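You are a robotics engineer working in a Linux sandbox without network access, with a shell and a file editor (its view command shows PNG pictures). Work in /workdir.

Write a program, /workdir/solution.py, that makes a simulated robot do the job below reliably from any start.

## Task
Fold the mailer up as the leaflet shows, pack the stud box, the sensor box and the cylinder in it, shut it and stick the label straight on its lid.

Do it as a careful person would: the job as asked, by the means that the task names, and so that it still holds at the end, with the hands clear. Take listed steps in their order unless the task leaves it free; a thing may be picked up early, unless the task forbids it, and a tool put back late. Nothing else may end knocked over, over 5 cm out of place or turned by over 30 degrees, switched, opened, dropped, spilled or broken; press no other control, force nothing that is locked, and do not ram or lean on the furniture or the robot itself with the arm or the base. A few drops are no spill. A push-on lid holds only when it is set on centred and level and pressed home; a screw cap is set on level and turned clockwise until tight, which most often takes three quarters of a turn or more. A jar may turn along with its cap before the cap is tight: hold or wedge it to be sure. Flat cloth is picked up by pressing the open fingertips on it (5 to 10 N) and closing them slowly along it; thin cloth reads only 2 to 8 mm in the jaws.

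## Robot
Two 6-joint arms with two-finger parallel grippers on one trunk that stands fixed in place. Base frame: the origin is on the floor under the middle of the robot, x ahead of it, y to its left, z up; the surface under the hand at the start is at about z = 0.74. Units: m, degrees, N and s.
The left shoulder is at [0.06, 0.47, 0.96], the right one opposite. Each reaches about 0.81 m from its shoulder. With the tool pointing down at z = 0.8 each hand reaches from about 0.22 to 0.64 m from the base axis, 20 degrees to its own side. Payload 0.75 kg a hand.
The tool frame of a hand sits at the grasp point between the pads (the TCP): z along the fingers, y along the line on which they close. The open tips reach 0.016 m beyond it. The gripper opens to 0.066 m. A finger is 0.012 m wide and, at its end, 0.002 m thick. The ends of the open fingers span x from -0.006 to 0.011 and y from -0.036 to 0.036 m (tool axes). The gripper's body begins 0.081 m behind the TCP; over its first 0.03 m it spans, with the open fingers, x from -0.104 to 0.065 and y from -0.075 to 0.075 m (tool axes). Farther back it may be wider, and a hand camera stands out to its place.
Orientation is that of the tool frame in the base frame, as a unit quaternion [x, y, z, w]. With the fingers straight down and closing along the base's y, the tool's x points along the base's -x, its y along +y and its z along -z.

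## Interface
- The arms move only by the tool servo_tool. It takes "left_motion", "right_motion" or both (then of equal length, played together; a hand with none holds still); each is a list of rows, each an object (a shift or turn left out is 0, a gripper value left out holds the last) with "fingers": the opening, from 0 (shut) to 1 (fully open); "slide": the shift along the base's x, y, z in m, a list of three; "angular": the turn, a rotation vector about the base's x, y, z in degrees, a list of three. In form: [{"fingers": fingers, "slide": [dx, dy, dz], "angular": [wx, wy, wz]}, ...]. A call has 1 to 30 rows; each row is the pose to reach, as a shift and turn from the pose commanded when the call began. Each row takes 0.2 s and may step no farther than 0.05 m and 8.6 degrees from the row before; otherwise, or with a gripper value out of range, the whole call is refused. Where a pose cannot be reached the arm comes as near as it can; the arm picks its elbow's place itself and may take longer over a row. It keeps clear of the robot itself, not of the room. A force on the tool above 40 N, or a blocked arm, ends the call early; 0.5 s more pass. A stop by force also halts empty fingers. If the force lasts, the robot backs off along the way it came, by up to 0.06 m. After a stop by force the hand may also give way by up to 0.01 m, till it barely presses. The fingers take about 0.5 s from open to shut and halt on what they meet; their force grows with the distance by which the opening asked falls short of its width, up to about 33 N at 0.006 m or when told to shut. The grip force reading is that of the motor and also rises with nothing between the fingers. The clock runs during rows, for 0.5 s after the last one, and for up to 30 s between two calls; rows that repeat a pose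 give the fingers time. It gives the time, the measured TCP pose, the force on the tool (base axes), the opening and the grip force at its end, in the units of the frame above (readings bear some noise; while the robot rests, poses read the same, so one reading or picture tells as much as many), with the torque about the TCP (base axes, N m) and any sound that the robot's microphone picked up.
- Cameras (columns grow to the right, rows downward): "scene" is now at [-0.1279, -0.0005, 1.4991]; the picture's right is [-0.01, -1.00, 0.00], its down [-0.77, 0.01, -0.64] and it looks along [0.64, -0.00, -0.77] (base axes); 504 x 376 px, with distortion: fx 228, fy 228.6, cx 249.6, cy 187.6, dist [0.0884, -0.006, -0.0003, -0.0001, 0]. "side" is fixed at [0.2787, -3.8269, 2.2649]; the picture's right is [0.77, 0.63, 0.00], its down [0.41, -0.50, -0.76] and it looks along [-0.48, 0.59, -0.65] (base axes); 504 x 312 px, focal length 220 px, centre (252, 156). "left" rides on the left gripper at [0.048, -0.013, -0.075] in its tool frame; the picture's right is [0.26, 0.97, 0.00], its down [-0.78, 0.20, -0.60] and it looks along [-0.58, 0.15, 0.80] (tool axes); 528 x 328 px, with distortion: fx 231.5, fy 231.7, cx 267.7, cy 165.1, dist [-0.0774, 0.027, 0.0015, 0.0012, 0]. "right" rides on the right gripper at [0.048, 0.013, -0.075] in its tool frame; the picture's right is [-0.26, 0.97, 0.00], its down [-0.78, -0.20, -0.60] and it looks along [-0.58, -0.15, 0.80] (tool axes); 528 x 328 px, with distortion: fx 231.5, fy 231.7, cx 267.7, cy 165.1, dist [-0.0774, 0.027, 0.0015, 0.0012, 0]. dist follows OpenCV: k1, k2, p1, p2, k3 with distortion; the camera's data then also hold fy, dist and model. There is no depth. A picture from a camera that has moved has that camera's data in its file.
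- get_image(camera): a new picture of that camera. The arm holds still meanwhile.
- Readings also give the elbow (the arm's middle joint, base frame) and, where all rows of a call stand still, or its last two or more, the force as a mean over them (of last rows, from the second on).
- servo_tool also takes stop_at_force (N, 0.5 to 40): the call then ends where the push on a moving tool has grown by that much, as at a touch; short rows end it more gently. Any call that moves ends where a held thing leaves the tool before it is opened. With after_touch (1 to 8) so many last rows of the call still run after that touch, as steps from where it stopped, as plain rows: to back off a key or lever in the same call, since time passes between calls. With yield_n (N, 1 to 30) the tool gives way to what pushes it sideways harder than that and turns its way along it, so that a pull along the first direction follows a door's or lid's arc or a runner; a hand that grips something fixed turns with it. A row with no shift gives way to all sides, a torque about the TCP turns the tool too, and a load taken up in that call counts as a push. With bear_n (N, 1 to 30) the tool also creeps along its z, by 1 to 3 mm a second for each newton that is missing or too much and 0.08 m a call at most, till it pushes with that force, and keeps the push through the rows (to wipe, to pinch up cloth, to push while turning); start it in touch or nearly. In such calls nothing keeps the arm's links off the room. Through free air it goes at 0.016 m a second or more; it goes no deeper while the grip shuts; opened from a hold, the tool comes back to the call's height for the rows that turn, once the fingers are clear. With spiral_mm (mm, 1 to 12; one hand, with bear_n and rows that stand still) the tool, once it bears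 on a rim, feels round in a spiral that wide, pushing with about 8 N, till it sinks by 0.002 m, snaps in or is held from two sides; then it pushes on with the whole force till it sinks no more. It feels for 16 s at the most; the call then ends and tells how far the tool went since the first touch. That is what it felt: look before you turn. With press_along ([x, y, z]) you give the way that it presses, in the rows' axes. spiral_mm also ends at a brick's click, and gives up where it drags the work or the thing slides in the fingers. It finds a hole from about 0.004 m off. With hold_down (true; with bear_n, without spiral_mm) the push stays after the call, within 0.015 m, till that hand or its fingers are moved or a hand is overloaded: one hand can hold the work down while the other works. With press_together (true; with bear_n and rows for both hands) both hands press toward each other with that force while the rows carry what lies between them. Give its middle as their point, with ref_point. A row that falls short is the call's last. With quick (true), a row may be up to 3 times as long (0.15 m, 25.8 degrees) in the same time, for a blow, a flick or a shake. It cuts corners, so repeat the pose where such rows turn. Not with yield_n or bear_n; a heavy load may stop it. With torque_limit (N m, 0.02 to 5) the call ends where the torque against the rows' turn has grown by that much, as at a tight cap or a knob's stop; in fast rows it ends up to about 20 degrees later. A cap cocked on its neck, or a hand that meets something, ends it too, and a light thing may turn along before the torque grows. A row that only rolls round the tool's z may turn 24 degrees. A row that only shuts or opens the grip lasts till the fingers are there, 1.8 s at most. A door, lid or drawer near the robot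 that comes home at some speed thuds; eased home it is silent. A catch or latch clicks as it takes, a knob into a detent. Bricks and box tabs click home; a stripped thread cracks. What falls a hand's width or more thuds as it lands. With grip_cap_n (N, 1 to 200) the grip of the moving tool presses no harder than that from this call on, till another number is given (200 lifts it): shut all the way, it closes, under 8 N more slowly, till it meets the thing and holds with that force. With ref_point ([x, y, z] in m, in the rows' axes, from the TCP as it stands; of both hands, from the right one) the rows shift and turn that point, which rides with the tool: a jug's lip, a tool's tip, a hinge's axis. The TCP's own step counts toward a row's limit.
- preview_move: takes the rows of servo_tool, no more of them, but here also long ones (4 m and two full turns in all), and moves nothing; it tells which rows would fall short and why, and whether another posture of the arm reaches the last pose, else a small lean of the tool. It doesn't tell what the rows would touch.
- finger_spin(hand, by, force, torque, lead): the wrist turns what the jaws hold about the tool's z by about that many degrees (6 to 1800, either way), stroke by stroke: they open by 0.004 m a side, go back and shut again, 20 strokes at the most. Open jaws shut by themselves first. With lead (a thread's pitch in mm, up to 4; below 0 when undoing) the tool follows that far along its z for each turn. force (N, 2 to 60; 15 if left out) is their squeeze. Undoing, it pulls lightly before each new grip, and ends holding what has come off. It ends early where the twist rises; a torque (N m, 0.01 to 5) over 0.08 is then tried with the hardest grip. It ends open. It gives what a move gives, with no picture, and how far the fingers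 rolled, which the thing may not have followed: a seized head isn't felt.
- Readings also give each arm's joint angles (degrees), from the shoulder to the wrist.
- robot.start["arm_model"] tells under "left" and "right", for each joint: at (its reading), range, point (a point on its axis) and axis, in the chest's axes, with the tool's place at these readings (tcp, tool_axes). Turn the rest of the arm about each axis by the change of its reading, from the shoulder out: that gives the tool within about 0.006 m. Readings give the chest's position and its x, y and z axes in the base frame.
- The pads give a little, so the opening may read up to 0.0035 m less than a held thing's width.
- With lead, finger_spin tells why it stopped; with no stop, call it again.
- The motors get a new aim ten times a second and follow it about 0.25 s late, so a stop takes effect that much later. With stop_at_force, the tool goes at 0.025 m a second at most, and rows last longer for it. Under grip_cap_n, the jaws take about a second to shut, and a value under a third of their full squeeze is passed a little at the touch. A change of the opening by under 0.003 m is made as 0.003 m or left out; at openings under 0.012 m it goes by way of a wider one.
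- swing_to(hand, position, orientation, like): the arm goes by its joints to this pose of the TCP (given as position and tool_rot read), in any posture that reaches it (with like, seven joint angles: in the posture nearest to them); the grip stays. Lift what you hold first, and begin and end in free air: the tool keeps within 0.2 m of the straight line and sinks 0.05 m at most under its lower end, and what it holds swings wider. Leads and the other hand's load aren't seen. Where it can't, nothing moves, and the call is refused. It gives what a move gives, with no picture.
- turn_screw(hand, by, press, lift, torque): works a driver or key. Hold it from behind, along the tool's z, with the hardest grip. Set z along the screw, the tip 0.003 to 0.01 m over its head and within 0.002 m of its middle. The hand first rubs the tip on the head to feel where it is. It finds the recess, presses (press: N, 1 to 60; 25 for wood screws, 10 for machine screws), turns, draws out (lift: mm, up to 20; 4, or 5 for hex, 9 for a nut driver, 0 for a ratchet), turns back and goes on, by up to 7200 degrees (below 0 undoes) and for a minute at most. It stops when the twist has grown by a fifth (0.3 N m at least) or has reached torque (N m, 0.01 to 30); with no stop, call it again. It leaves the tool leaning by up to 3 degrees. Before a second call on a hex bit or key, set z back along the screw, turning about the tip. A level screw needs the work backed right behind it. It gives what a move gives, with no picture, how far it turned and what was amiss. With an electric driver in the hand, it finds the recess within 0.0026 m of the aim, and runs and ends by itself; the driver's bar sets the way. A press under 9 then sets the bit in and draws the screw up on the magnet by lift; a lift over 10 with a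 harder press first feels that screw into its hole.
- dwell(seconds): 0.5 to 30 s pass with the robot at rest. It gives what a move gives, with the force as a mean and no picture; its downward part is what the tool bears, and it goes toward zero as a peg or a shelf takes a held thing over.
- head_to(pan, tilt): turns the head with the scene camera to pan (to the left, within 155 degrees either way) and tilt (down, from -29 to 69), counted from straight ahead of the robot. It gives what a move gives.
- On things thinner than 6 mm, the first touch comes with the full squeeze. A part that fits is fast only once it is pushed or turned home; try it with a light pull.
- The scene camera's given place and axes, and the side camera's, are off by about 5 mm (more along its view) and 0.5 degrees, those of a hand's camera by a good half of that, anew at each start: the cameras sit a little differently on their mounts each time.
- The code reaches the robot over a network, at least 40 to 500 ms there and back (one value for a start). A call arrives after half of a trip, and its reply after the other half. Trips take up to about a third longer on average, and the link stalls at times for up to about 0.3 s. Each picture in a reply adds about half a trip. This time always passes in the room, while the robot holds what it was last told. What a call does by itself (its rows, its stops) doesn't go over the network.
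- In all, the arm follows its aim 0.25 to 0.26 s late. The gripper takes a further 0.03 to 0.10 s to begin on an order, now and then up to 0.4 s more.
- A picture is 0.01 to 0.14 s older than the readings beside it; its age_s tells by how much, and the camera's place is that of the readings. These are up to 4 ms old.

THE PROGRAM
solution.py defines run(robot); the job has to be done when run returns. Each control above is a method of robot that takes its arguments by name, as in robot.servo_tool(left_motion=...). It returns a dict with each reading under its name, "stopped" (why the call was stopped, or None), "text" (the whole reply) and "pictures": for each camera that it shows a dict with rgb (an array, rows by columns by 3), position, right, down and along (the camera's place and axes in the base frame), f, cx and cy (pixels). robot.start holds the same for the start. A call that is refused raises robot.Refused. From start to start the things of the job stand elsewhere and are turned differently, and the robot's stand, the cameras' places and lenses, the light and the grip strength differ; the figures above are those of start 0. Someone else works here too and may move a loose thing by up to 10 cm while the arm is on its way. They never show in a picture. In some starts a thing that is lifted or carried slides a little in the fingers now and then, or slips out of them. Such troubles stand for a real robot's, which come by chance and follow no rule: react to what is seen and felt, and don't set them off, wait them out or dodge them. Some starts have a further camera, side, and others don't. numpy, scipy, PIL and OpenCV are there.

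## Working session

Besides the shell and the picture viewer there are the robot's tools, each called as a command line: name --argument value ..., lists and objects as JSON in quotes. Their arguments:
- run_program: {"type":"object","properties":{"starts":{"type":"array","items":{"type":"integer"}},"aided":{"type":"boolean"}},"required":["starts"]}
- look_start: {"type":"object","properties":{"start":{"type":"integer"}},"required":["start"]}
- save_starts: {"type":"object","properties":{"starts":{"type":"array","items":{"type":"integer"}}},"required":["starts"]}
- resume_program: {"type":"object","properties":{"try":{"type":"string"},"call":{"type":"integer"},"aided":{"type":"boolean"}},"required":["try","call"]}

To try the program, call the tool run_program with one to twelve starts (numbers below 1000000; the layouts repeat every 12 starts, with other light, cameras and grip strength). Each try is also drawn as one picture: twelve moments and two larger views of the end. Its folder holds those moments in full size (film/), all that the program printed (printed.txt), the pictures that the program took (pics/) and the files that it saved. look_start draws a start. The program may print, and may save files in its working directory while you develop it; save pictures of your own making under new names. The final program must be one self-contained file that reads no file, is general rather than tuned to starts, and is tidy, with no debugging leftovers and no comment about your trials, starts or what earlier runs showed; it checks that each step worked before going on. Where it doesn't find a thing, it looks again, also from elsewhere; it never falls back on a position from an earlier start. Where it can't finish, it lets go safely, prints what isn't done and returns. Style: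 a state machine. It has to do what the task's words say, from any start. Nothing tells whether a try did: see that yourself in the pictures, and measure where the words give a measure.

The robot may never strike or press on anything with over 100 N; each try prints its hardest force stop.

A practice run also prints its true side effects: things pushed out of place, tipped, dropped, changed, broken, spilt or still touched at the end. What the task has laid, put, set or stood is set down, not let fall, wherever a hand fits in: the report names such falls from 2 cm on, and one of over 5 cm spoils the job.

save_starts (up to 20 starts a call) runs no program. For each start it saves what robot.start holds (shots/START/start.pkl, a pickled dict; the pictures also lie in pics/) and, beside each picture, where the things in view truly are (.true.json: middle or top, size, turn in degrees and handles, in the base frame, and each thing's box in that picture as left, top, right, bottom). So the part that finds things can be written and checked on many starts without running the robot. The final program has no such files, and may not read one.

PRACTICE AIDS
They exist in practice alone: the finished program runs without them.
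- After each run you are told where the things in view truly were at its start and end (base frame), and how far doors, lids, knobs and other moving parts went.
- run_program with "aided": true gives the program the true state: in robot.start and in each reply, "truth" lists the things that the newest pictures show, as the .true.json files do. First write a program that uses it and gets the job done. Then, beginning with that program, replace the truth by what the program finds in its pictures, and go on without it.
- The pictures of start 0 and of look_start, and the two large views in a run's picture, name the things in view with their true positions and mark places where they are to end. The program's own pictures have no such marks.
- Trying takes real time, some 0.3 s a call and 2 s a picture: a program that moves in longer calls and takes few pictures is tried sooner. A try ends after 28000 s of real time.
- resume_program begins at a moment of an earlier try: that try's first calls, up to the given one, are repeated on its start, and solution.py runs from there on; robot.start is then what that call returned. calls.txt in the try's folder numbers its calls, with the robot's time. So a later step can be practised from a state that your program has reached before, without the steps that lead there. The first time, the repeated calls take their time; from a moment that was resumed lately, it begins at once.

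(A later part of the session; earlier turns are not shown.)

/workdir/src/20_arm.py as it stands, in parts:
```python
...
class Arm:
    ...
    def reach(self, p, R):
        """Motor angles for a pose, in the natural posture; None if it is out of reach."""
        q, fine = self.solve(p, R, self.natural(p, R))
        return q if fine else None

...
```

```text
truly, parts that move: mailer left inner wall turns from 90 (shut) to 0 (open) degrees: 0 at the start, -0.2 to 110.4 on the way, 90.1 at the end; mailer left wall top turns from 90 (shut) to 0 (open) degrees: 0 at the start, -1.9 to 99.1 on the way, 89.2 at the end; mailer left front ear turns from 90 (shut) to 0 (open) degrees: -0 at the start, -37.1 to 152.5 on the way, 89.5 at the end; mailer left outer wall turns from 90 (shut) to 0 (open) degrees: -0 at the start, -0 to 91.9 on the way, 89.6 at the end; mailer right wall top turns from 90 (shut) to 0 (open) degrees: 0 at the start, -3.1 to 91.9 on the way, 89.7 at the end; mailer right inner wall turns from 90 (shut) to 0 (open) degrees: 0 at the start, -0.1 to 111.2 on the way, 89.7 at the end; mailer right outer wall turns from 90 (shut) to 0 (open) degrees: -0 at the start, -0.1 to 90.4 on the way, 89.6 at the end; mailer right front ear turns from 90 (shut) to 0 (open) degrees: -0 at the start, -37.1 to 151.4 on the way, 89.5 at the end
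@85 back wall: the back wall did not swing over
@408 right lock: the right wall did not lock
press label@619 finish@658 done@670 t=1178 real=1829

start 138: the program ran to its end; ended at 1574 s after 733 calls; force stops 1, the hardest at 59 N; side effects: spares label is still touched; picture: runs/093_start138/film.png
truly, at the start (base frame, m): mailer middle [0.353, 0.106, 0.741], turned -125.0 degrees; stud box middle [0.276, 0.437, 0.749], turned -68.0 degrees; mailer inside top [0.356, 0.104, 0.743], turned -125.0 degrees; sensor box middle [0.507, 0.457, 0.748], turned -5.0 degrees; cylinder middle [0.37, 0.335, 0.748], turned 152.0 degrees; label middle [0.529, -0.299, 0.815], turned -53.0 degrees; mailer right outer wall middle [0.278, -0.001, 0.741], turned to -0.0 degrees (shut 90.0, open 0.0); mailer right wall top middle [0.258, -0.03, 0.741], turned to 0.0 degrees (shut 90.0, open 0.0); mailer right front ear middle [0.213, 0.057, 0.741], turned to -0.0 degrees (shut 90.0, open 0.0); mailer right back ear middle [0.355, -0.042, 0.741], turned to 0.0 degrees (shut 90.0, open 0.0); mailer right inner wall middle [0.239, -0.058, 0.741], turned to 0.0 degrees (shut 90.0, open 0.0); mailer front wall middle [0.28, 0.156, 0.741], turned to 0.0 degrees (shut 90.0, open 0.0); mailer back wall middle [0.425, 0.056, 0.741], turned to -0.0 degrees (shut 90.0, open 0.0); mailer right lid wing middle [0.433, -0.084, 0.741], turned to 0.0 degrees (shut 90.0, open 0.0); mailer lid middle [0.496, 0.006, 0.741], turned to -0.0 degrees (shut 90.0, open 0.0); mailer left outer wall middle [0.427, 0.213, 0.741], turned to -0.0 degrees (shut 90.0, open 0.0)
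truly, at the end (base frame, m): mailer middle [0.349, 0.088, 0.741], turned -91.0 degrees; mailer inside top [0.353, 0.088, 0.743], turned -91.0 degrees; sensor box middle [0.348, 0.138, 0.751], turned 2.0 degrees; cylinder middle [0.346, 0.028, 0.751], turned 179.0 degrees; label middle [0.349, 0.072, 0.825], turned -90.0 degrees; mailer right wall top middle [0.348, -0.007, 0.805], turned to 84.5 degrees (shut 90.0, open 0.0); mailer right lid wing middle [0.349, 0.004, 0.779], turned to 97.7 degrees (shut 90.0, open 0.0); mailer right inner wall middle [0.349, -0.004, 0.774], turned to 94.8 degrees (shut 90.0, open 0.0); mailer lid middle [0.35, 0.088, 0.802], turned to 91.2 degrees (shut 90.0, open 0.0); mailer right outer wall middle [0.348, -0.011, 0.773], turned to 89.6 degrees (shut 90.0, open 0.0); mailer front wall middle [0.292, 0.088, 0.773], turned to 89.2 degrees (shut 90.0, open 0.0); mailer tuck flap middle [0.295, 0.088, 0.772], turned to 88.4 degrees (shut 90.0, open 0.0); mailer back wall middle [0.405, 0.087, 0.773], turned to 91.1 degrees (shut 90.0, open 0.0); mailer left lid wing middle [0.351, 0.172, 0.779], turned to 96.5 degrees (shut 90.0, open 0.0); mailer left wall top middle [0.35, 0.183, 0.805], turned to 85.2 degrees (shut 90.0, open 0.0); mailer left inner wall middle [0.35, 0.179, 0.774], turned to 94.1 degrees (shut 90.0, open 0.0)
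truly, parts that move: mailer right outer wall turns from 90 (shut) to 0 (open) degrees: -0 at the start, -0 to 90.4 on the way, 89.6 at the end; mailer right wall top turns from 90 (shut) to 0 (open) degrees: 0 at the start, -1.5 to 99.2 on the way, 84.5 at the end; mailer right front ear turns from 90 (shut) to 0 (open) degrees: -0 at the start, -34.2 to 146.1 on the way, 89.5 at the end; mailer right back ear turns from 90 (shut) to 0 (open) degrees: 0 at the start, -28.6 to 139.4 on the way, 89.5 at the end; mailer right inner wall turns from 90 (shut) to 0 (open) degrees: 0 at the start, -0.1 to 109.2 on the way, 94.8 at the end; mailer front wall turns from 90 (shut) to 0 (open) degrees: 0 at the start, 0 to 150 on the way, 89.2 at the end; mailer back wall turns from 90 (shut) to 0 (open) degrees: -0 at the start, -0 to 131.4 on the way, 91.1 at the end; mailer right lid wing turns from 90 (shut) to 0 (open) degrees: 0 at the start, -6.8 to 172 on the way, 97.7 at the end
@436 pack: a move was cut short (stopped in row 4 (left hand): the force on the tool passed its limit at 59 N (the 
@450 pack: the stud box is not where it was
@471 pack: the stud box is not where it was
@493 pack: the stud box is not where it was
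@672 take label: the fingers have met the feeder
@713 lay label: a move was cut short (out of reach)
@727 lay label: a move was cut short (out of reach)
lay label@716 lay label@730 FAIL@730 Trouble('enough') t=1572 real=2184

start 139: the program ran to its end; ended at 1328 s after 770 calls; force stops 0; side effects: none; picture: runs/093_start139/film.png
truly, at the start (base frame, m): mailer middle [0.318, 0.062, 0.741], turned -108.0 degrees; stud box middle [0.356, 0.418, 0.749], turned 167.0 degrees; mailer inside top [0.322, 0.06, 0.743], turned -108.0 degrees; sensor box middle [0.47, 0.433, 0.748], turned -75.0 degrees; cylinder middle [0.462, 0.315, 0.748], turned 156.0 degrees; label middle [0.329, -0.281, 0.815], turned -82.0 degrees; mailer right outer wall middle [0.279, -0.062, 0.741], turned to -0.0 degrees (shut 90.0, open 0.0); mailer front wall middle [0.234, 0.088, 0.741], turned to 0.0 degrees (shut 90.0, open 0.0); mailer right front ear middle [0.199, -0.027, 0.741], turned to -0.0 degrees (shut 90.0, open 0.0); mailer back wall middle [0.402, 0.035, 0.741], turned to -0.0 degrees (shut 90.0, open 0.0); mailer right wall top middle [0.268, -0.096, 0.741], turned to 0.0 degrees (shut 90.0, open 0.0); mailer right back ear middle [0.364, -0.079, 0.741], turned to 0.0 degrees (shut 90.0, open 0.0); mailer right inner wall middle [0.258, -0.128, 0.741], turned to 0.0 degrees (shut 90.0, open 0.0); mailer left outer wall middle [0.357, 0.185, 0.741], turned to -0.0 degrees (shut 90.0, open 0.0); mailer left front ear middle [0.272, 0.202, 0.741], turned to -0.0 degrees (shut 90.0, open 0.0); mailer lid middle [0.484, 0.009, 0.741], turned to -0.0 degrees (shut 90.0, open 0.0)
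truly, at the end (base frame, m): mailer middle [0.363, 0.088, 0.741], turned -90.0 degrees; mailer inside top [0.367, 0.088, 0.743], turned -90.0 degrees; label middle [0.36, 0.071, 0.813], turned -92.0 degrees; mailer right wall top middle [0.364, -0.007, 0.805], turned to 90.2 degrees (shut 90.0, open 0.0); label feeder middle [0.374, -0.275, 0.777], turned -82.0 degrees; mailer left wall top middle [0.363, 0.184, 0.804], turned to 91.2 degrees (shut 90.0, open 0.0); mailer right outer wall middle [0.364, -0.01, 0.773], turned to 89.6 degrees (shut 90.0, open 0.0); mailer left outer wall middle [0.363, 0.187, 0.773], turned to 89.6 degrees (shut 90.0, open 0.0); mailer right lid wing middle [0.363, 0.003, 0.787], turned to 95.3 degrees (shut 90.0, open 0.0); mailer left lid wing middle [0.362, 0.173, 0.787], turned to 95.1 degrees (shut 90.0, open 0.0); mailer lid middle [0.365, 0.088, 0.81], turned to 84.2 degrees (shut 90.0, open 0.0); mailer back wall middle [0.42, 0.089, 0.773], turned to 89.8 degrees (shut 90.0, open 0.0); mailer tuck flap middle [0.31, 0.088, 0.788], turned to 94.6 degrees (shut 90.0, open 0.0); mailer front wall middle [0.306, 0.088, 0.773], turned to 89.5 degrees (shut 90.0, open 0.0); leaflet middle [0.712, -0.222, 0.873], turned -98.0 degrees; orange sensor plug middle [0.532, -0.523, 0.765], turned -90.0 degrees
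truly, parts that move: mailer right outer wall turns from 90 (shut) to 0 (open) degrees: -0 at the start, -0.6 to 90.4 on the way, 89.6 at the end; mailer front wall turns from 90 (shut) to 0 (open) degrees: 0 at the start, 0 to 149.3 on the way, 89.5 at the end; mailer right front ear turns from 90 (shut) to 0 (open) degrees: -0 at the start, -31 to 149 on the way, 89.5 at the end; mailer back wall turns from 90 (shut) to 0 (open) degrees: -0 at the start, -0 to 146.2 on the way, 89.8 at the end; mailer right wall top turns from 90 (shut) to 0 (open) degrees: 0 at the start, -3.8 to 98.8 on the way, 90.2 at the end; mailer right back ear turns from 90 (shut) to 0 (open) degrees: 0 at the start, -23.1 to 142.3 on the way, 89.5 at the end; mailer right inner wall turns from 90 (shut) to 0 (open) degrees: 0 at the start, 0 to 109.8 on the way, 89.2 at the end; mailer left outer wall turns from 90 (shut) to 0 (open) degrees: -0 at the start, -0 to 94.7 on the way, 89.6 at the end
@535 shut: the lid does not stay shut
@564 shut: the lid does not stay shut
@593 shut: the lid does not stay shut
@634 take label: the fingers have met the feeder
@657 take label: the fingers have met the feeder
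@679 take label: the fingers have met the feeder
@756 take label: the label is not to be seen
take label@733 take label@767 FAIL@767 Trouble('enough') t=1325 real=2093

start 140: the program ran to its end; ended at 1295 s after 764 calls; force stops 0; side effects: none; picture: runs/093_start140/film.png
truly, at the start (base frame, m): mailer middle [0.322, 0.077, 0.741], turned -45.0 degrees; stud box middle [0.286, 0.408, 0.749], turned -96.0 degrees; mailer inside top [0.324, 0.079, 0.743], turned -45.0 degrees; sensor box middle [0.374, 0.439, 0.748], turned 115.0 degrees; cylinder middle [0.496, 0.471, 0.748], turned -9.0 degrees; label middle [0.491, -0.303, 0.815], turned -74.0 degrees; mailer front wall middle [0.26, 0.014, 0.741], turned to 0.0 degrees (shut 90.0, open 0.0); mailer right front ear middle [0.346, -0.069, 0.741], turned to -0.0 degrees (shut 90.0, open 0.0); mailer right outer wall middle [0.414, -0.015, 0.741], turned to -0.0 degrees (shut 90.0, open 0.0); mailer back wall middle [0.384, 0.139, 0.741], turned to -0.0 degrees (shut 90.0, open 0.0); mailer left outer wall middle [0.229, 0.168, 0.741], turned to -0.0 degrees (shut 90.0, open 0.0); mailer right wall top middle [0.439, -0.039, 0.741], turned to 0.0 degrees (shut 90.0, open 0.0); mailer right back ear middle [0.468, 0.054, 0.741], turned to 0.0 degrees (shut 90.0, open 0.0); mailer left back ear middle [0.297, 0.223, 0.741], turned to 0.0 degrees (shut 90.0, open 0.0); mailer right inner wall middle [0.463, -0.063, 0.741], turned to 0.0 degrees (shut 90.0, open 0.0); mailer left inner wall middle [0.18, 0.217, 0.741], turned to 0.0 degrees (shut 90.0, open 0.0)
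truly, at the end (base frame, m): stud box middle [0.433, 0.028, 0.752], turned 160.0 degrees; cylinder middle [0.413, -0.025, 0.751], turned -21.0 degrees; label middle [0.491, -0.303, 0.815], turned -74.0 degrees; orange sensor plug middle [0.531, -0.573, 0.765], turned -90.0 degrees; label feeder middle [0.534, -0.291, 0.777], turned -74.0 degrees; orange sensor plug middle [0.531, -0.627, 0.765], turned -90.0 degrees; mailer left lid wing middle [0.47, 0.112, 0.818], turned to 94.2 degrees (shut 90.0, open 0.0); mailer tuck flap middle [0.385, 0.054, 0.859], turned to 53.7 degrees (shut 90.0, open 0.0); mailer left wall top middle [0.476, 0.12, 0.805], turned to 86.3 degrees (shut 90.0, open 0.0); mailer left outer wall middle [0.477, 0.123, 0.773], turned to 89.6 degrees (shut 90.0, open 0.0); mailer right wall top middle [0.406, -0.057, 0.805], turned to 86.7 degrees (shut 90.0, open 0.0); mailer right lid wing middle [0.407, -0.046, 0.818], turned to 94.9 degrees (shut 90.0, open 0.0); mailer front wall middle [0.389, 0.053, 0.773], turned to 90.7 degrees (shut 90.0, open 0.0)
truly, parts that move: mailer front wall turns from 90 (shut) to 0 (open) degrees: 0 at the start, 0 to 150.9 on the way, 90.7 at the end; mailer right front ear turns from 90 (shut) to 0 (open) degrees: -0 at the start, -37.8 to 150.7 on the way, 89.5 at the end; mailer right outer wall turns from 90 (shut) to 0 (open) degrees: -0 at the start, -0.1 to 90.4 on the way, 89.6 at the end; mailer back wall turns from 90 (shut) to 0 (open) degrees: -0 at the start, -0 to 132.5 on the way, 90.3 at the end; mailer left outer wall turns from 90 (shut) to 0 (open) degrees: -0 at the start, -0 to 92.2 on the way, 89.6 at the end; mailer right wall top turns from 90 (shut) to 0 (open) degrees: 0 at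 the start, -3.1 to 89.7 on the way, 86.7 at the end; mailer right back ear turns from 90 (shut) to 0 (open) degrees: 0 at the start, -27.8 to 142.6 on the way, 89.5 at the end; mailer left back ear turns from 90 (shut) to 0 (open) degrees: 0 at the start, -27.8 to 140.3 on the way, 89.5 at the end
@482 pack: a move was cut short (stopped in row 5 (left hand): the held thing left the tool; the commanded pose is 
@586 shut: the lid does not stay shut
@620 shut: the lid does not stay shut
@654 shut: the lid does not stay shut
@688 shut: the lid does not stay shut
@722 shut: the lid does not stay shut
@756 shut: the lid does not stay shut
@764 not done: the lid is not shut; the label is not stuck on
flap@733 shut@738 done@764 t=1295 real=1973

start 141: the program ran to its end; ended at 1017 s after 616 calls; force stops 0; side effects: none; picture: runs/093_start141/film.png
truly, at the start (base frame, m): mailer middle [0.34, 0.113, 0.741], turned -105.0 degrees; stud box middle [0.487, 0.424, 0.749], turned -35.0 degrees; mailer inside top [0.343, 0.112, 0.743], turned -105.0 degrees; sensor box middle [0.281, 0.397, 0.748], turned -134.0 degrees; cylinder middle [0.52, 0.246, 0.748], turned -135.0 degrees; label middle [0.311, -0.325, 0.815], turned -88.0 degrees; mailer right outer wall middle [0.305, -0.012, 0.741], turned to -0.0 degrees (shut 90.0, open 0.0); mailer right wall top middle [0.296, -0.046, 0.741], turned to 0.0 degrees (shut 90.0, open 0.0); mailer right front ear middle [0.224, 0.02, 0.741], turned to -0.0 degrees (shut 90.0, open 0.0); mailer right inner wall middle [0.287, -0.079, 0.741], turned to 0.0 degrees (shut 90.0, open 0.0); mailer right back ear middle [0.392, -0.025, 0.741], turned to 0.0 degrees (shut 90.0, open 0.0); mailer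 front wall middle [0.255, 0.136, 0.741], turned to 0.0 degrees (shut 90.0, open 0.0); mailer left inner wall middle [0.392, 0.305, 0.741], turned to 0.0 degrees (shut 90.0, open 0.0); mailer back wall middle [0.425, 0.09, 0.741], turned to -0.0 degrees (shut 90.0, open 0.0); mailer left wall top middle [0.383, 0.272, 0.741], turned to 0.0 degrees (shut 90.0, open 0.0); mailer right lid wing middle [0.479, -0.039, 0.741], turned to 0.0 degrees (shut 90.0, open 0.0)
truly, at the end (base frame, m): mailer middle [0.359, 0.077, 0.741], turned -90.0 degrees; stud box middle [0.36, 0.072, 0.752], turned 0.0 degrees; mailer inside top [0.363, 0.077, 0.743], turned -90.0 degrees; sensor box middle [0.363, 0.132, 0.751], turned -180.0 degrees; cylinder middle [0.355, 0.302, 0.756], turned 179.0 degrees; label middle [0.311, -0.325, 0.815], turned -88.0 degrees; label feeder middle [0.356, -0.323, 0.777], turned -88.0 degrees; mailer left wall top middle [0.359, 0.173, 0.805], turned to 89.4 degrees (shut 90.0, open 0.0); mailer left lid wing middle [0.457, 0.188, 0.842], turned to 0.0 degrees (shut 90.0, open 0.0); mailer left outer wall middle [0.359, 0.176, 0.773], turned to 89.6 degrees (shut 90.0, open 0.0); mailer left inner wall middle [0.359, 0.169, 0.774], turned to 89.9 degrees (shut 90.0, open 0.0); orange sensor plug middle [0.531, -0.573, 0.765], turned -90.0 degrees; mailer front wall middle [0.303, 0.077, 0.773], turned to 89.3 degrees (shut 90.0, open 0.0); mailer lid middle [0.457, 0.078, 0.842], turned to -46.0 degrees (shut 90.0, open 0.0); mailer tuck flap middle [0.518, 0.078, 0.898], turned to -0.9 degrees (shut 90.0, open 0.0); mailer back wall middle [0.416, 0.078, 0.773], turned to 89.2 degrees (shut 90.0, open 0.0)
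truly, parts that move: mailer right outer wall turns from 90 (shut) to 0 (open) degrees: -0 at the start, -0 to 90.4 on the way, 89.6 at the end; mailer right wall top turns from 90 (shut) to 0 (open) degrees: 0 at the start, 0 to 99.2 on the way, 92.3 at the end; mailer right front ear turns from 90 (shut) to 0 (open) degrees: -0 at the start, -35.6 to 150.7 on the way, 89.5 at the end; mailer right inner wall turns from 90 (shut) to 0 (open) degrees: 0 at the start, 0 to 107.4 on the way, 87.1 at the end; mailer right back ear turns from 90 (shut) to 0 (open) degrees: 0 at the start, -27.5 to 137.3 on the way, 89.5 at the end; mailer front wall turns from 90 (shut) to 0 (open) degrees: 0 at the start, 0 to 150.3 on the way, 89.3 at the end; mailer left inner wall turns from 90 (shut) to 0 (open) degrees: 0 at the start, 0 to 109.9 on the way, 89.9 at the end; mailer back wall turns from 90 (shut) to 0 (open) degrees: -0 at the start, -0 to 134.3 on the way, 89.2 at the end
@432 pack: the sensor box is not where it was
@500 pack: a move was cut short (stopped in row 16 (left hand): the held thing left the tool; the commanded pose is
@527 pack: the cylinder is not where it was
@554 pack: the cylinder is not where it was
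@581 pack: the cylinder is not where it was
@608 pack: the cylinder is not where it was
@616 not done: the cylinder is not packed; the lid is not shut; the label is not stuck on
pack@565 pack@592 done@616 t=1017 real=1498

start 142: the program ran to its end; ended at 1588 s after 865 calls; force stops 0; side effects: none; picture: runs/093_start142/film.png
truly, at the start (base frame, m): mailer middle [0.317, 0.01, 0.741], turned -98.0 degrees; stud box middle [0.335, 0.349, 0.749], turned -84.0 degrees; mailer inside top [0.321, 0.01, 0.743], turned -98.0 degrees; sensor box middle [0.548, 0.226, 0.748], turned 166.0 degrees; cylinder middle [0.428, 0.443, 0.748], turned 1.0 degrees; label middle [0.412, -0.266, 0.815], turned -126.0 degrees; mailer left inner wall middle [0.344, 0.208, 0.741], turned to 0.0 degrees (shut 90.0, open 0.0); mailer left wall top middle [0.34, 0.174, 0.741], turned to 0.0 degrees (shut 90.0, open 0.0); mailer left outer wall middle [0.335, 0.139, 0.741], turned to -0.0 degrees (shut 90.0, open 0.0); mailer left back ear middle [0.419, 0.117, 0.741], turned to 0.0 degrees (shut 90.0, open 0.0); mailer left front ear middle [0.247, 0.141, 0.741], turned to -0.0 degrees (shut 90.0, open 0.0); mailer right outer wall middle [0.299, -0.118, 0.741], turned to -0.0 degrees (shut 90.0, open 0.0); mailer right front ear middle [0.214, -0.096, 0.741], turned to -0.0 degrees (shut 90.0, open 0.0); mailer front wall middle [0.23, 0.023, 0.741], turned to 0.0 degrees (shut 90.0, open 0.0); mailer right wall top middle [0.294, -0.153, 0.741], turned to 0.0 degrees (shut 90.0, open 0.0); mailer left lid wing middle [0.505, 0.095, 0.741], turned to 0.0 degrees (shut 90.0, open 0.0)
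truly, at the end (base frame, m): mailer middle [0.344, 0.073, 0.741], turned -93.0 degrees; mailer inside top [0.348, 0.073, 0.743], turned -93.0 degrees; label middle [0.393, -0.275, 0.816], turned -122.0 degrees; label feeder middle [0.449, -0.292, 0.777], turned -126.0 degrees; mailer left wall top middle [0.349, 0.168, 0.805], turned to 84.2 degrees (shut 90.0, open 0.0); mailer left outer wall middle [0.349, 0.171, 0.773], turned to 89.6 degrees (shut 90.0, open 0.0); mailer left inner wall middle [0.348, 0.164, 0.774], turned to 95.1 degrees (shut 90.0, open 0.0); orange sensor plug middle [0.531, -0.573, 0.765], turned -90.0 degrees; orange sensor plug middle [0.531, -0.627, 0.765], turned -90.0 degrees; mailer lid middle [0.344, 0.073, 0.802], turned to 91.2 degrees (shut 90.0, open 0.0); mailer front wall middle [0.287, 0.076, 0.773], turned to 89.2 degrees (shut 90.0, open 0.0); mailer back wall middle [0.399, 0.07, 0.773], turned to 91.2 degrees (shut 90.0, open 0.0)
truly, parts that move: mailer left inner wall turns from 90 (shut) to 0 (open) degrees: 0 at the start, -0.1 to 110.1 on the way, 95.1 at the end; mailer left wall top turns from 90 (shut) to 0 (open) degrees: 0 at the start, -3.3 to 98.3 on the way, 84.2 at the end; mailer left outer wall turns from 90 (shut) to 0 (open) degrees: -0 at the start, -0 to 91.7 on the way, 89.6 at the end; mailer left back ear turns from 90 (shut) to 0 (open) degrees: 0 at the start, -19.7 to 142.3 on the way, 89.5 at the end; mailer left front ear turns from 90 (shut) to 0 (open) degrees: -0 at the start, -39.3 to 151.3 on the way, 89.5 at the end; mailer right outer wall turns from 90 (shut) to 0 (open) degrees: -0 at the start, -0 to 90.4 on the way, 89.6 at the end; mailer right front ear turns from 90 (shut)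 to 0 (open) degrees: -0 at the start, -39.3 to 152.7 on the way, 89.5 at the end; mailer front wall turns from 90 (shut) to 0 (open) degrees: 0 at the start, 0 to 151.2 on the way, 89.2 at the end
@389 left lock: the left wall did not lock
@702 take label: the fingers have met the feeder
@725 take label: the fingers have met the feeder
@754 take label: the label is not to be seen
@788 take label: the label is not to be seen
@823 take label: the label is not to be seen
@857 take label: the label is not to be seen
@865 not done: the label is not stuck on
take label@799 take label@834 done@865 t=1588 real=2316

start 143: the program ran to its end; ended at 1225 s after 692 calls; force stops 0; side effects: none; picture: runs/093_start143/film.png
truly, at the start (base frame, m): mailer middle [0.307, 0.045, 0.741], turned -88.0 degrees; stud box middle [0.276, 0.355, 0.749], turned -68.0 degrees; mailer inside top [0.311, 0.045, 0.743], turned -88.0 degrees; sensor box middle [0.373, 0.356, 0.748], turned -68.0 degrees; cylinder middle [0.478, 0.301, 0.748], turned -88.0 degrees; label middle [0.282, -0.276, 0.815], turned -82.0 degrees; mailer right outer wall middle [0.311, -0.085, 0.741], turned to -0.0 degrees (shut 90.0, open 0.0); mailer front wall middle [0.22, 0.042, 0.741], turned to 0.0 degrees (shut 90.0, open 0.0); mailer right front ear middle [0.224, -0.078, 0.741], turned to -0.0 degrees (shut 90.0, open 0.0); mailer right wall top middle [0.312, -0.12, 0.741], turned to 0.0 degrees (shut 90.0, open 0.0); mailer back wall middle [0.396, 0.047, 0.741], turned to -0.0 degrees (shut 90.0, open 0.0); mailer right back ear middle [0.397, -0.073, 0.741], turned to 0.0 degrees (shut 90.0, open 0.0); mailer right inner wall middle [0.313, -0.154, 0.741], turned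 to 0.0 degrees (shut 90.0, open 0.0); mailer left outer wall middle [0.304, 0.175, 0.741], turned to -0.0 degrees (shut 90.0, open 0.0); mailer left front ear middle [0.217, 0.162, 0.741], turned to -0.0 degrees (shut 90.0, open 0.0); mailer lid middle [0.482, 0.049, 0.741], turned to -0.0 degrees (shut 90.0, open 0.0)
truly, at the end (base frame, m): mailer inside top [0.362, 0.084, 0.743], turned -92.0 degrees; label middle [0.282, -0.276, 0.815], turned -82.0 degrees; mailer left wall top middle [0.361, 0.179, 0.805], turned to 89.4 degrees (shut 90.0, open 0.0); mailer right wall top middle [0.356, -0.011, 0.805], turned to 88.1 degrees (shut 90.0, open 0.0); label feeder middle [0.326, -0.27, 0.777], turned -82.0 degrees; mailer left outer wall middle [0.361, 0.182, 0.773], turned to 89.6 degrees (shut 90.0, open 0.0); mailer right outer wall middle [0.356, -0.015, 0.773], turned to 89.6 degrees (shut 90.0, open 0.0); mailer left inner wall middle [0.361, 0.175, 0.774], turned to 90.0 degrees (shut 90.0, open 0.0); mailer left lid wing middle [0.362, 0.168, 0.779], turned to 95.3 degrees (shut 90.0, open 0.0); mailer right inner wall middle [0.356, -0.008, 0.774], turned to 91.2 degrees (shut 90.0, open 0.0); mailer right lid wing middle [0.357, -0.001, 0.779], turned to 95.2 degrees (shut 90.0, open 0.0); mailer lid middle [0.359, 0.084, 0.802], turned to 91.2 degrees (shut 90.0, open 0.0); mailer back wall middle [0.414, 0.082, 0.773], turned to 91.2 degrees (shut 90.0, open 0.0); mailer front wall middle [0.302, 0.085, 0.773], turned to 89.2 degrees (shut 90.0, open 0.0); leaflet middle [0.738, -0.207, 0.873], turned -96.0 degrees
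truly, parts that move: mailer right outer wall turns from 90 (shut) to 0 (open) degrees: -0 at the start, -0 to 90.4 on the way, 89.6 at the end; mailer front wall turns from 90 (shut) to 0 (open) degrees: 0 at the start, 0 to 150.7 on the way, 89.2 at the end; mailer right front ear turns from 90 (shut) to 0 (open) degrees: -0 at the start, -37.2 to 150.9 on the way, 89.5 at the end; mailer right wall top turns from 90 (shut) to 0 (open) degrees: 0 at the start, -1.2 to 99.2 on the way, 88.1 at the end; mailer back wall turns from 90 (shut) to 0 (open) degrees: -0 at the start, -0 to 133 on the way, 91.2 at the end; mailer right back ear turns from 90 (shut) to 0 (open) degrees: 0 at the start, -48.8 to 141.4 on the way, 89.5 at the end; mailer right inner wall turns from 90 (shut) to 0 (open) degrees: 0 at the start, 0 to 107.1 on the way, 91.2 at the end; mailer left outer wall turns from 90 (shut) to 0 (open) degrees: -0 at the start, -0.1 to 92.3 on the way, 89.6 at the end
@46 make room: a move was cut short (stopped in row 8 (left hand): the held thing left the tool; the commanded pos
@68 make room: the stud box is not where it was
@113 make room: the cylinder is not where it was
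@614 take label: the fingers have met the feeder
@635 take label: the fingers have met the feeder
@656 take label: the fingers have met the feeder
@678 take label: the fingers have met the feeder
take label@668 take label@689 FAIL@689 Trouble('enough') t=1222 real=1802
```

```bash
cd /workdir
for s in 133 134 135 143; do echo "#### $s"; awk '/=== take label/{f=1} f' runs/093_start$s/log.txt | grep -v "stops so far" | head -34 | cut -c1-170; done
```

```text
#### 133
=== take label call 609 t=1112
610 rest.travel_to m(1,-0,1,a-0,t0)  | l(-78,362,246)e(3,-2,6)f(5,0,-0)w66
611 rest.travel_to m(1,-0,1,a-0,t0)  | r(-100,-497,238)e(-2,-1,-2)f(4,1,-0)w66
  label 612 ['scene'] (0.4028, -0.2922, -15.0) true(0,1,-0,a0.0,t0) 75
   [613] every row is in reach
614 travel.travel_to m(1,-0,1,a-0,t0)  | r(-21,-422,88)e(-1,-0,-3)f(1,1,2)w26
  label 615 ['right'] (0.3997, -0.2941, -14.9) true(3,3,-0,a-0.1,t0) 75
616 step.take_label m(1,-0,1,a-0,t0)  | r(-18,-415,84)e(-1,-1,-3)f(-2,0,3)w26
618 step.take_label m(1,-0,1,a-0,t0)  | r(-2,-391,76)e(1,-1,1)f(-2,-0,3)w26
619 take_label.grip m(1,-0,1,a-0,t0)  | r(-0,-391,77)e(3,-0,2)f(-6,-6,11)w2
620 take_label.grip m(1,-0,1,a-0,t0)  | r(-0,-391,77)e(3,-0,2)f(-5,-5,10)w2
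TROUBLE take label: the fingers have met the feeder
step:2280 take_label:2181
621 let_go.relax m(1,-0,1,a-0,t0)  | l(-79,360,250)e(2,-3,5)f(0,-1,-3)w66
622 let_go.grip m(1,-0,1,a-0,t0)  | l(-79,360,251)e(2,-3,5)f(-0,1,-3)w66
623 let_go.back_off m(1,-0,1,a-0,t0)  | l(-80,361,321)e(1,-2,5)f(-1,-0,-3)w66
624 let_go.relax m(1,-0,1,a-0,t0)  | r(0,-390,81)e(0,1,4)f(-8,-3,11)w0
625 let_go.grip m(1,-0,1,a-0,t0)  | r(2,-391,81)e(2,-0,3)f(-1,1,1)w25
626 let_go.back_off m(1,-0,1,a-0,t0)  | r(-34,-445,104)e(0,1,1)f(2,-1,-5)w25
627 travel.travel_to m(1,-0,1,a-0,t0)  | l(27,234,154)e(2,-1,4)f(1,0,3)w66
628 travel.travel_to m(1,-0,1,a-0,t0)  | r(16,-236,153)e(1,-1,3)f(-2,-2,0)w66
631 SEE (0.3577, 0.0674, 1.2) fr:89 ba:90 li:89 fl:83 !Lw:65/95 !Rw:73/96 ; m(2,-0,1,a-0,t0)  | 
=== take label call 631 t=1158
632 rest.travel_to m(2,-0,1,a-0,t0)  | l(-78,362,244)e(2,-2,4)f(3,-1,0)w66
633 rest.travel_to m(2,-0,1,a-0,t0)  | r(-97,-496,241)e(1,-0,1)f(5,1,0)w66
  label 634 ['scene'] (0.4027, -0.2943, -14.5) true(0,2,-0,a0.5,t0) 75
   [635] every row is in reach
636 travel.travel_to m(2,-0,1,a-0,t0)  | r(-19,-424,92)e(0,-0,1)f(2,0,2)w26
  label 637 ['right'] (0.4000, -0.2954, -13.2) true(3,3,-0,a-0.8,t0) 75
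638 step.take_label m(2,-0,1,a-0,t0)  | r(-14,-417,87)e(1,-1,1)f(-2,0,2)w26
640 step.take_label m(2,-0,1,a-0,t0)  | r(-1,-392,75)e(0,-0,-0)f(-2,0,3)w26
641 take_label.grip m(2,-0,1,a-0,t0)  | r(-1,-392,75)e(0,0,-0)f(-9,-7,11)w3
642 take_label.grip m(2,-0,1,a-0,t0)  | r(-1,-392,75)e(0,0,0)f(-6,-6,12)w2
TROUBLE take label: the fingers have met the feeder
#### 134
=== take label call 591 t=1125
592 rest.travel_to   | l(-85,339,241)e(-1,-1,1)f(3,-0,1)w66
593 rest.travel_to   | r(-60,-521,241)e(-1,-1,1)f(4,1,0)w66
  label 594 ['scene'] (0.4484, -0.2903, -9.4) true(-0,3,-0,a0.4,t0) 75
   [595] every row is in reach
596 travel.travel_to   | r(55,-439,90)e(-2,-2,-0)f(3,0,1)w26
  label 597 ['right'] (0.4417, -0.2894, -9.6) true(7,3,3,a0.6,t0) 72
598 step.take_label   | r(56,-430,83)e(-2,-3,-1)f(-2,-1,3)w26
600 step.take_label   | r(76,-405,73)e(0,2,1)f(-2,-1,3)w26
601 take_label.grip   | r(77,-405,75)e(1,2,3)f(-11,-7,14)w2
602 take_label.grip   | r(77,-405,75)e(1,3,3)f(-12,-6,14)w2
603 step.take_label   | r(76,-405,133)e(-0,2,0)f(3,-0,-4)w0
  label 604 ['right'] None None
=== lay label call 604 t=1156
607 travel.travel_to !r:deck -19   | r(-27,-55,147)e(1,2,1)f(-1,-4,2)w0
608 settle.settle !r:deck -19   | r(-29,-56,147)e(-1,1,1)f(1,4,-3)w0
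609 settle.settle !r:deck -19   | r(-25,-58,146)e(3,-1,1)f(0,2,2)w0
610 settle.settle !r:deck -19   | r(-29,-57,144)e(-1,-0,-1)f(-0,-1,2)w0
611 travel.travel_to   | l(11,234,150)e(-2,-2,-0)f(-3,-1,1)w66
614 SEE (0.3439, 0.0892, -1.7)  ;   | 
  heldlabel 616 (0.0013, -0.0001, 0.1) (0.3435, 0.0680, -1.7) true(-1,-4,60,a2.7,t26)
617 step.lay_label !r:deck -19   | r(-29,-52,109)e(-2,2,-1)f(-1,-3,3)w0
618 settle.settle !r:deck -19   | r(-24,-55,110)e(3,-1,-0)f(2,3,-4)w0
619 settle.settle !r:deck -19   | r(-29,-54,110)e(-2,-1,-1)f(0,4,-5)w0
620 settle.settle !r:deck -19   | r(-27,-54,111)e(-0,-0,1)f(-2,-4,1)w0
621 step.lay_label !r:deck -19   | r(-28,-55,73)e(2,2,2)f(-1,-2,-2)w0
622 travel.travel_to   | l(-2,9,119)e(-2,-1,3)f(-3,4,1)w50
623 lay_label.dab   | l(-1,-1,84)e(-0,-2,4)f(-2,2,1)w50
626 lay_label.dab   | l(1,-1,68)e(1,-1,0)f(1,-0,6)w50
627 dab.press   | l(1,-2,68)e(1,-2,0)f(0,0,12)w49
628 lay_label.grip !r:deck -11   | r(-27,-54,76)e(2,3,5)f(-1,2,-2)w6
629 step.lay_label !r:deck -26   | r(-42,-76,93)e(1,1,0)f(2,4,-3)w6
630 step.lay_label !r:deck -28   | r(-68,-112,151)e(1,1,-0)f(1,4,-3)w6
631 let_go.relax   | l(1,-1,68)e(0,-0,0)f(-0,-1,4)w50
#### 135
=== take label call 558 t=1148
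559 rest.travel_to   | l(-86,347,240)e(-1,-2,0)f(4,-1,1)w66
560 rest.travel_to   | r(-84,-512,244)e(1,-1,4)f(4,1,0)w66
  label 561 ['scene'] (0.4824, -0.2725, -18.4) true(-1,1,-0,a0.4,t0) 75
   [562] every row is in reach
563 travel.travel_to   | r(68,-413,93)e(-0,-1,3)f(2,1,2)w26
  label 564 ['right'] (0.4746, -0.2750, -17.7) true(5,5,0,a-0.3,t0) 75
565 step.take_label   | r(68,-406,89)e(1,0,3)f(-3,1,2)w26
567 step.take_label   | r(82,-382,75)e(1,0,-0)f(-3,-1,3)w26
568 take_label.grip   | r(84,-382,74)e(2,0,-0)f(-5,-4,10)w3
569 take_label.grip   | r(84,-382,75)e(2,1,0)f(-5,-2,9)w3
TROUBLE take label: the fingers have met the feeder
step:2280 take_label:2181
570 let_go.relax   | l(-90,347,241)e(-1,-1,1)f(4,-0,0)w66
571 let_go.grip   | l(-90,347,241)e(-1,-1,0)f(3,-1,1)w66
572 let_go.back_off   | l(-90,348,311)e(-1,-0,0)f(0,-1,-3)w66
573 let_go.relax   | r(85,-381,77)e(0,0,1)f(-11,-7,11)w2
574 let_go.grip   | r(85,-381,79)e(1,1,4)f(0,1,1)w27
575 let_go.back_off   | r(48,-435,99)e(-1,1,-2)f(3,-0,-4)w27
576 travel.travel_to   | l(20,237,150)e(0,2,-0)f(1,-0,3)w66
577 travel.travel_to   | r(20,-235,149)e(-0,0,-1)f(-3,-2,0)w65
580 SEE (0.3547, 0.0802, -0.1) fr:89 ba:91 li:91 fl:86 !Lw:61/96 Rw:76 ;   | 
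=== take label call 580 t=1199
581 rest.travel_to   | l(-86,350,241)e(-1,0,1)f(4,-1,0)w66
582 rest.travel_to   | r(-84,-510,239)e(-0,0,-1)f(4,2,0)w65
  label 583 ['scene'] (0.4822, -0.2726, -18.5) true(-1,1,-0,a0.5,t0) 75
   [584] every row is in reach
585 travel.travel_to   | r(68,-412,92)e(-1,-1,1)f(1,1,2)w26
  label 586 ['right'] (0.4740, -0.2760, -17.7) true(6,7,0,a-0.3,t0) 75
587 step.take_label   | r(68,-406,87)e(1,-0,1)f(-3,0,2)w26
589 step.take_label   | r(83,-383,73)e(1,-1,-1)f(-2,-1,2)w26
590 take_label.grip   | r(84,-383,74)e(2,-1,-1)f(-5,-3,8)w3
591 take_label.grip   | r(84,-383,74)e(2,-0,-1)f(-5,-3,9)w3
TROUBLE take label: the fingers have met the feeder
#### 143
=== take label call 603 t=1042
604 rest.travel_to   | l(-95,344,241)e(1,-0,1)f(4,-0,1)w66
605 rest.travel_to   | r(-75,-515,243)e(-0,0,3)f(4,1,1)w66
  label 606 ['scene'] (0.2825, -0.2785, 8.5) true(1,2,-0,a-0.5,t0) 75
   [607] every row is in reach
608 travel.travel_to   | r(-90,-443,92)e(0,0,2)f(2,-1,1)w26
  label 609 ['right'] (0.2770, -0.2775, 8.0) true(6,-0,-0,a-0.0,t0) 75
610 step.take_label !r:right base -4   | r(-96,-431,89)e(-0,0,2)f(2,-1,1)w26
611 settle.settle !r:right base -4   | r(-95,-430,87)e(0,1,0)f(-2,2,2)w26
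612 step.take_label   | r(-93,-405,75)e(-0,-1,-0)f(3,-1,2)w26
613 take_label.grip   | r(-93,-404,76)e(-0,-0,1)f(3,-1,10)w3
614 take_label.grip   | r(-93,-404,76)e(-0,-0,1)f(4,-0,10)w3
TROUBLE take label: the fingers have met the feeder
step:2280 take_label:2181
615 let_go.relax   | l(-98,344,241)e(-0,-1,0)f(2,-2,-2)w66
616 let_go.grip   | l(-98,344,241)e(-0,-1,0)f(1,-1,-2)w66
617 let_go.back_off   | l(-98,344,313)e(0,-1,2)f(1,-1,-2)w66
618 let_go.relax   | r(-93,-403,80)e(0,0,3)f(3,-1,10)w1
619 let_go.grip   | r(-93,-403,80)e(0,1,4)f(-1,-0,-0)w26
620 let_go.back_off !r:right base -10   | r(-101,-468,102)e(-1,-0,-1)f(-2,1,-3)w26
621 travel.travel_to   | l(15,235,150)e(0,-0,0)f(1,0,1)w66
622 travel.travel_to   | r(25,-235,150)e(-1,-1,0)f(-4,-3,0)w66
625 SEE (0.3576, 0.0820, -1.3) fr:90 ba:91 li:92 fl:86 !Lw:58/95 !Rw:77/95 ;   | 
=== take label call 625 t=1085
626 rest.travel_to   | l(-95,346,241)e(1,-0,1)f(3,0,1)w66
627 rest.travel_to   | r(-76,-516,241)e(0,-2,1)f(4,-0,1)w66
  label 628 ['scene'] (0.2823, -0.2785, 8.5) true(1,1,-0,a-0.5,t0) 75
   [629] every row is in reach
630 travel.travel_to   | r(-91,-443,90)e(0,-1,-1)f(1,-1,2)w26
  label 631 ['right'] (0.2765, -0.2781, 7.7) true(7,0,-1,a0.3,t0) 76
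632 step.take_label !r:right base -5   | r(-97,-431,86)e(0,-1,-0)f(2,-1,2)w26
633 step.take_label !r:right base -4   | r(-95,-403,76)e(-0,0,0)f(1,-1,2)w26
634 take_label.grip   | r(-96,-401,77)e(-1,1,2)f(2,-3,11)w2
635 take_label.grip   | r(-96,-401,77)e(-1,2,2)f(1,-1,10)w2
```

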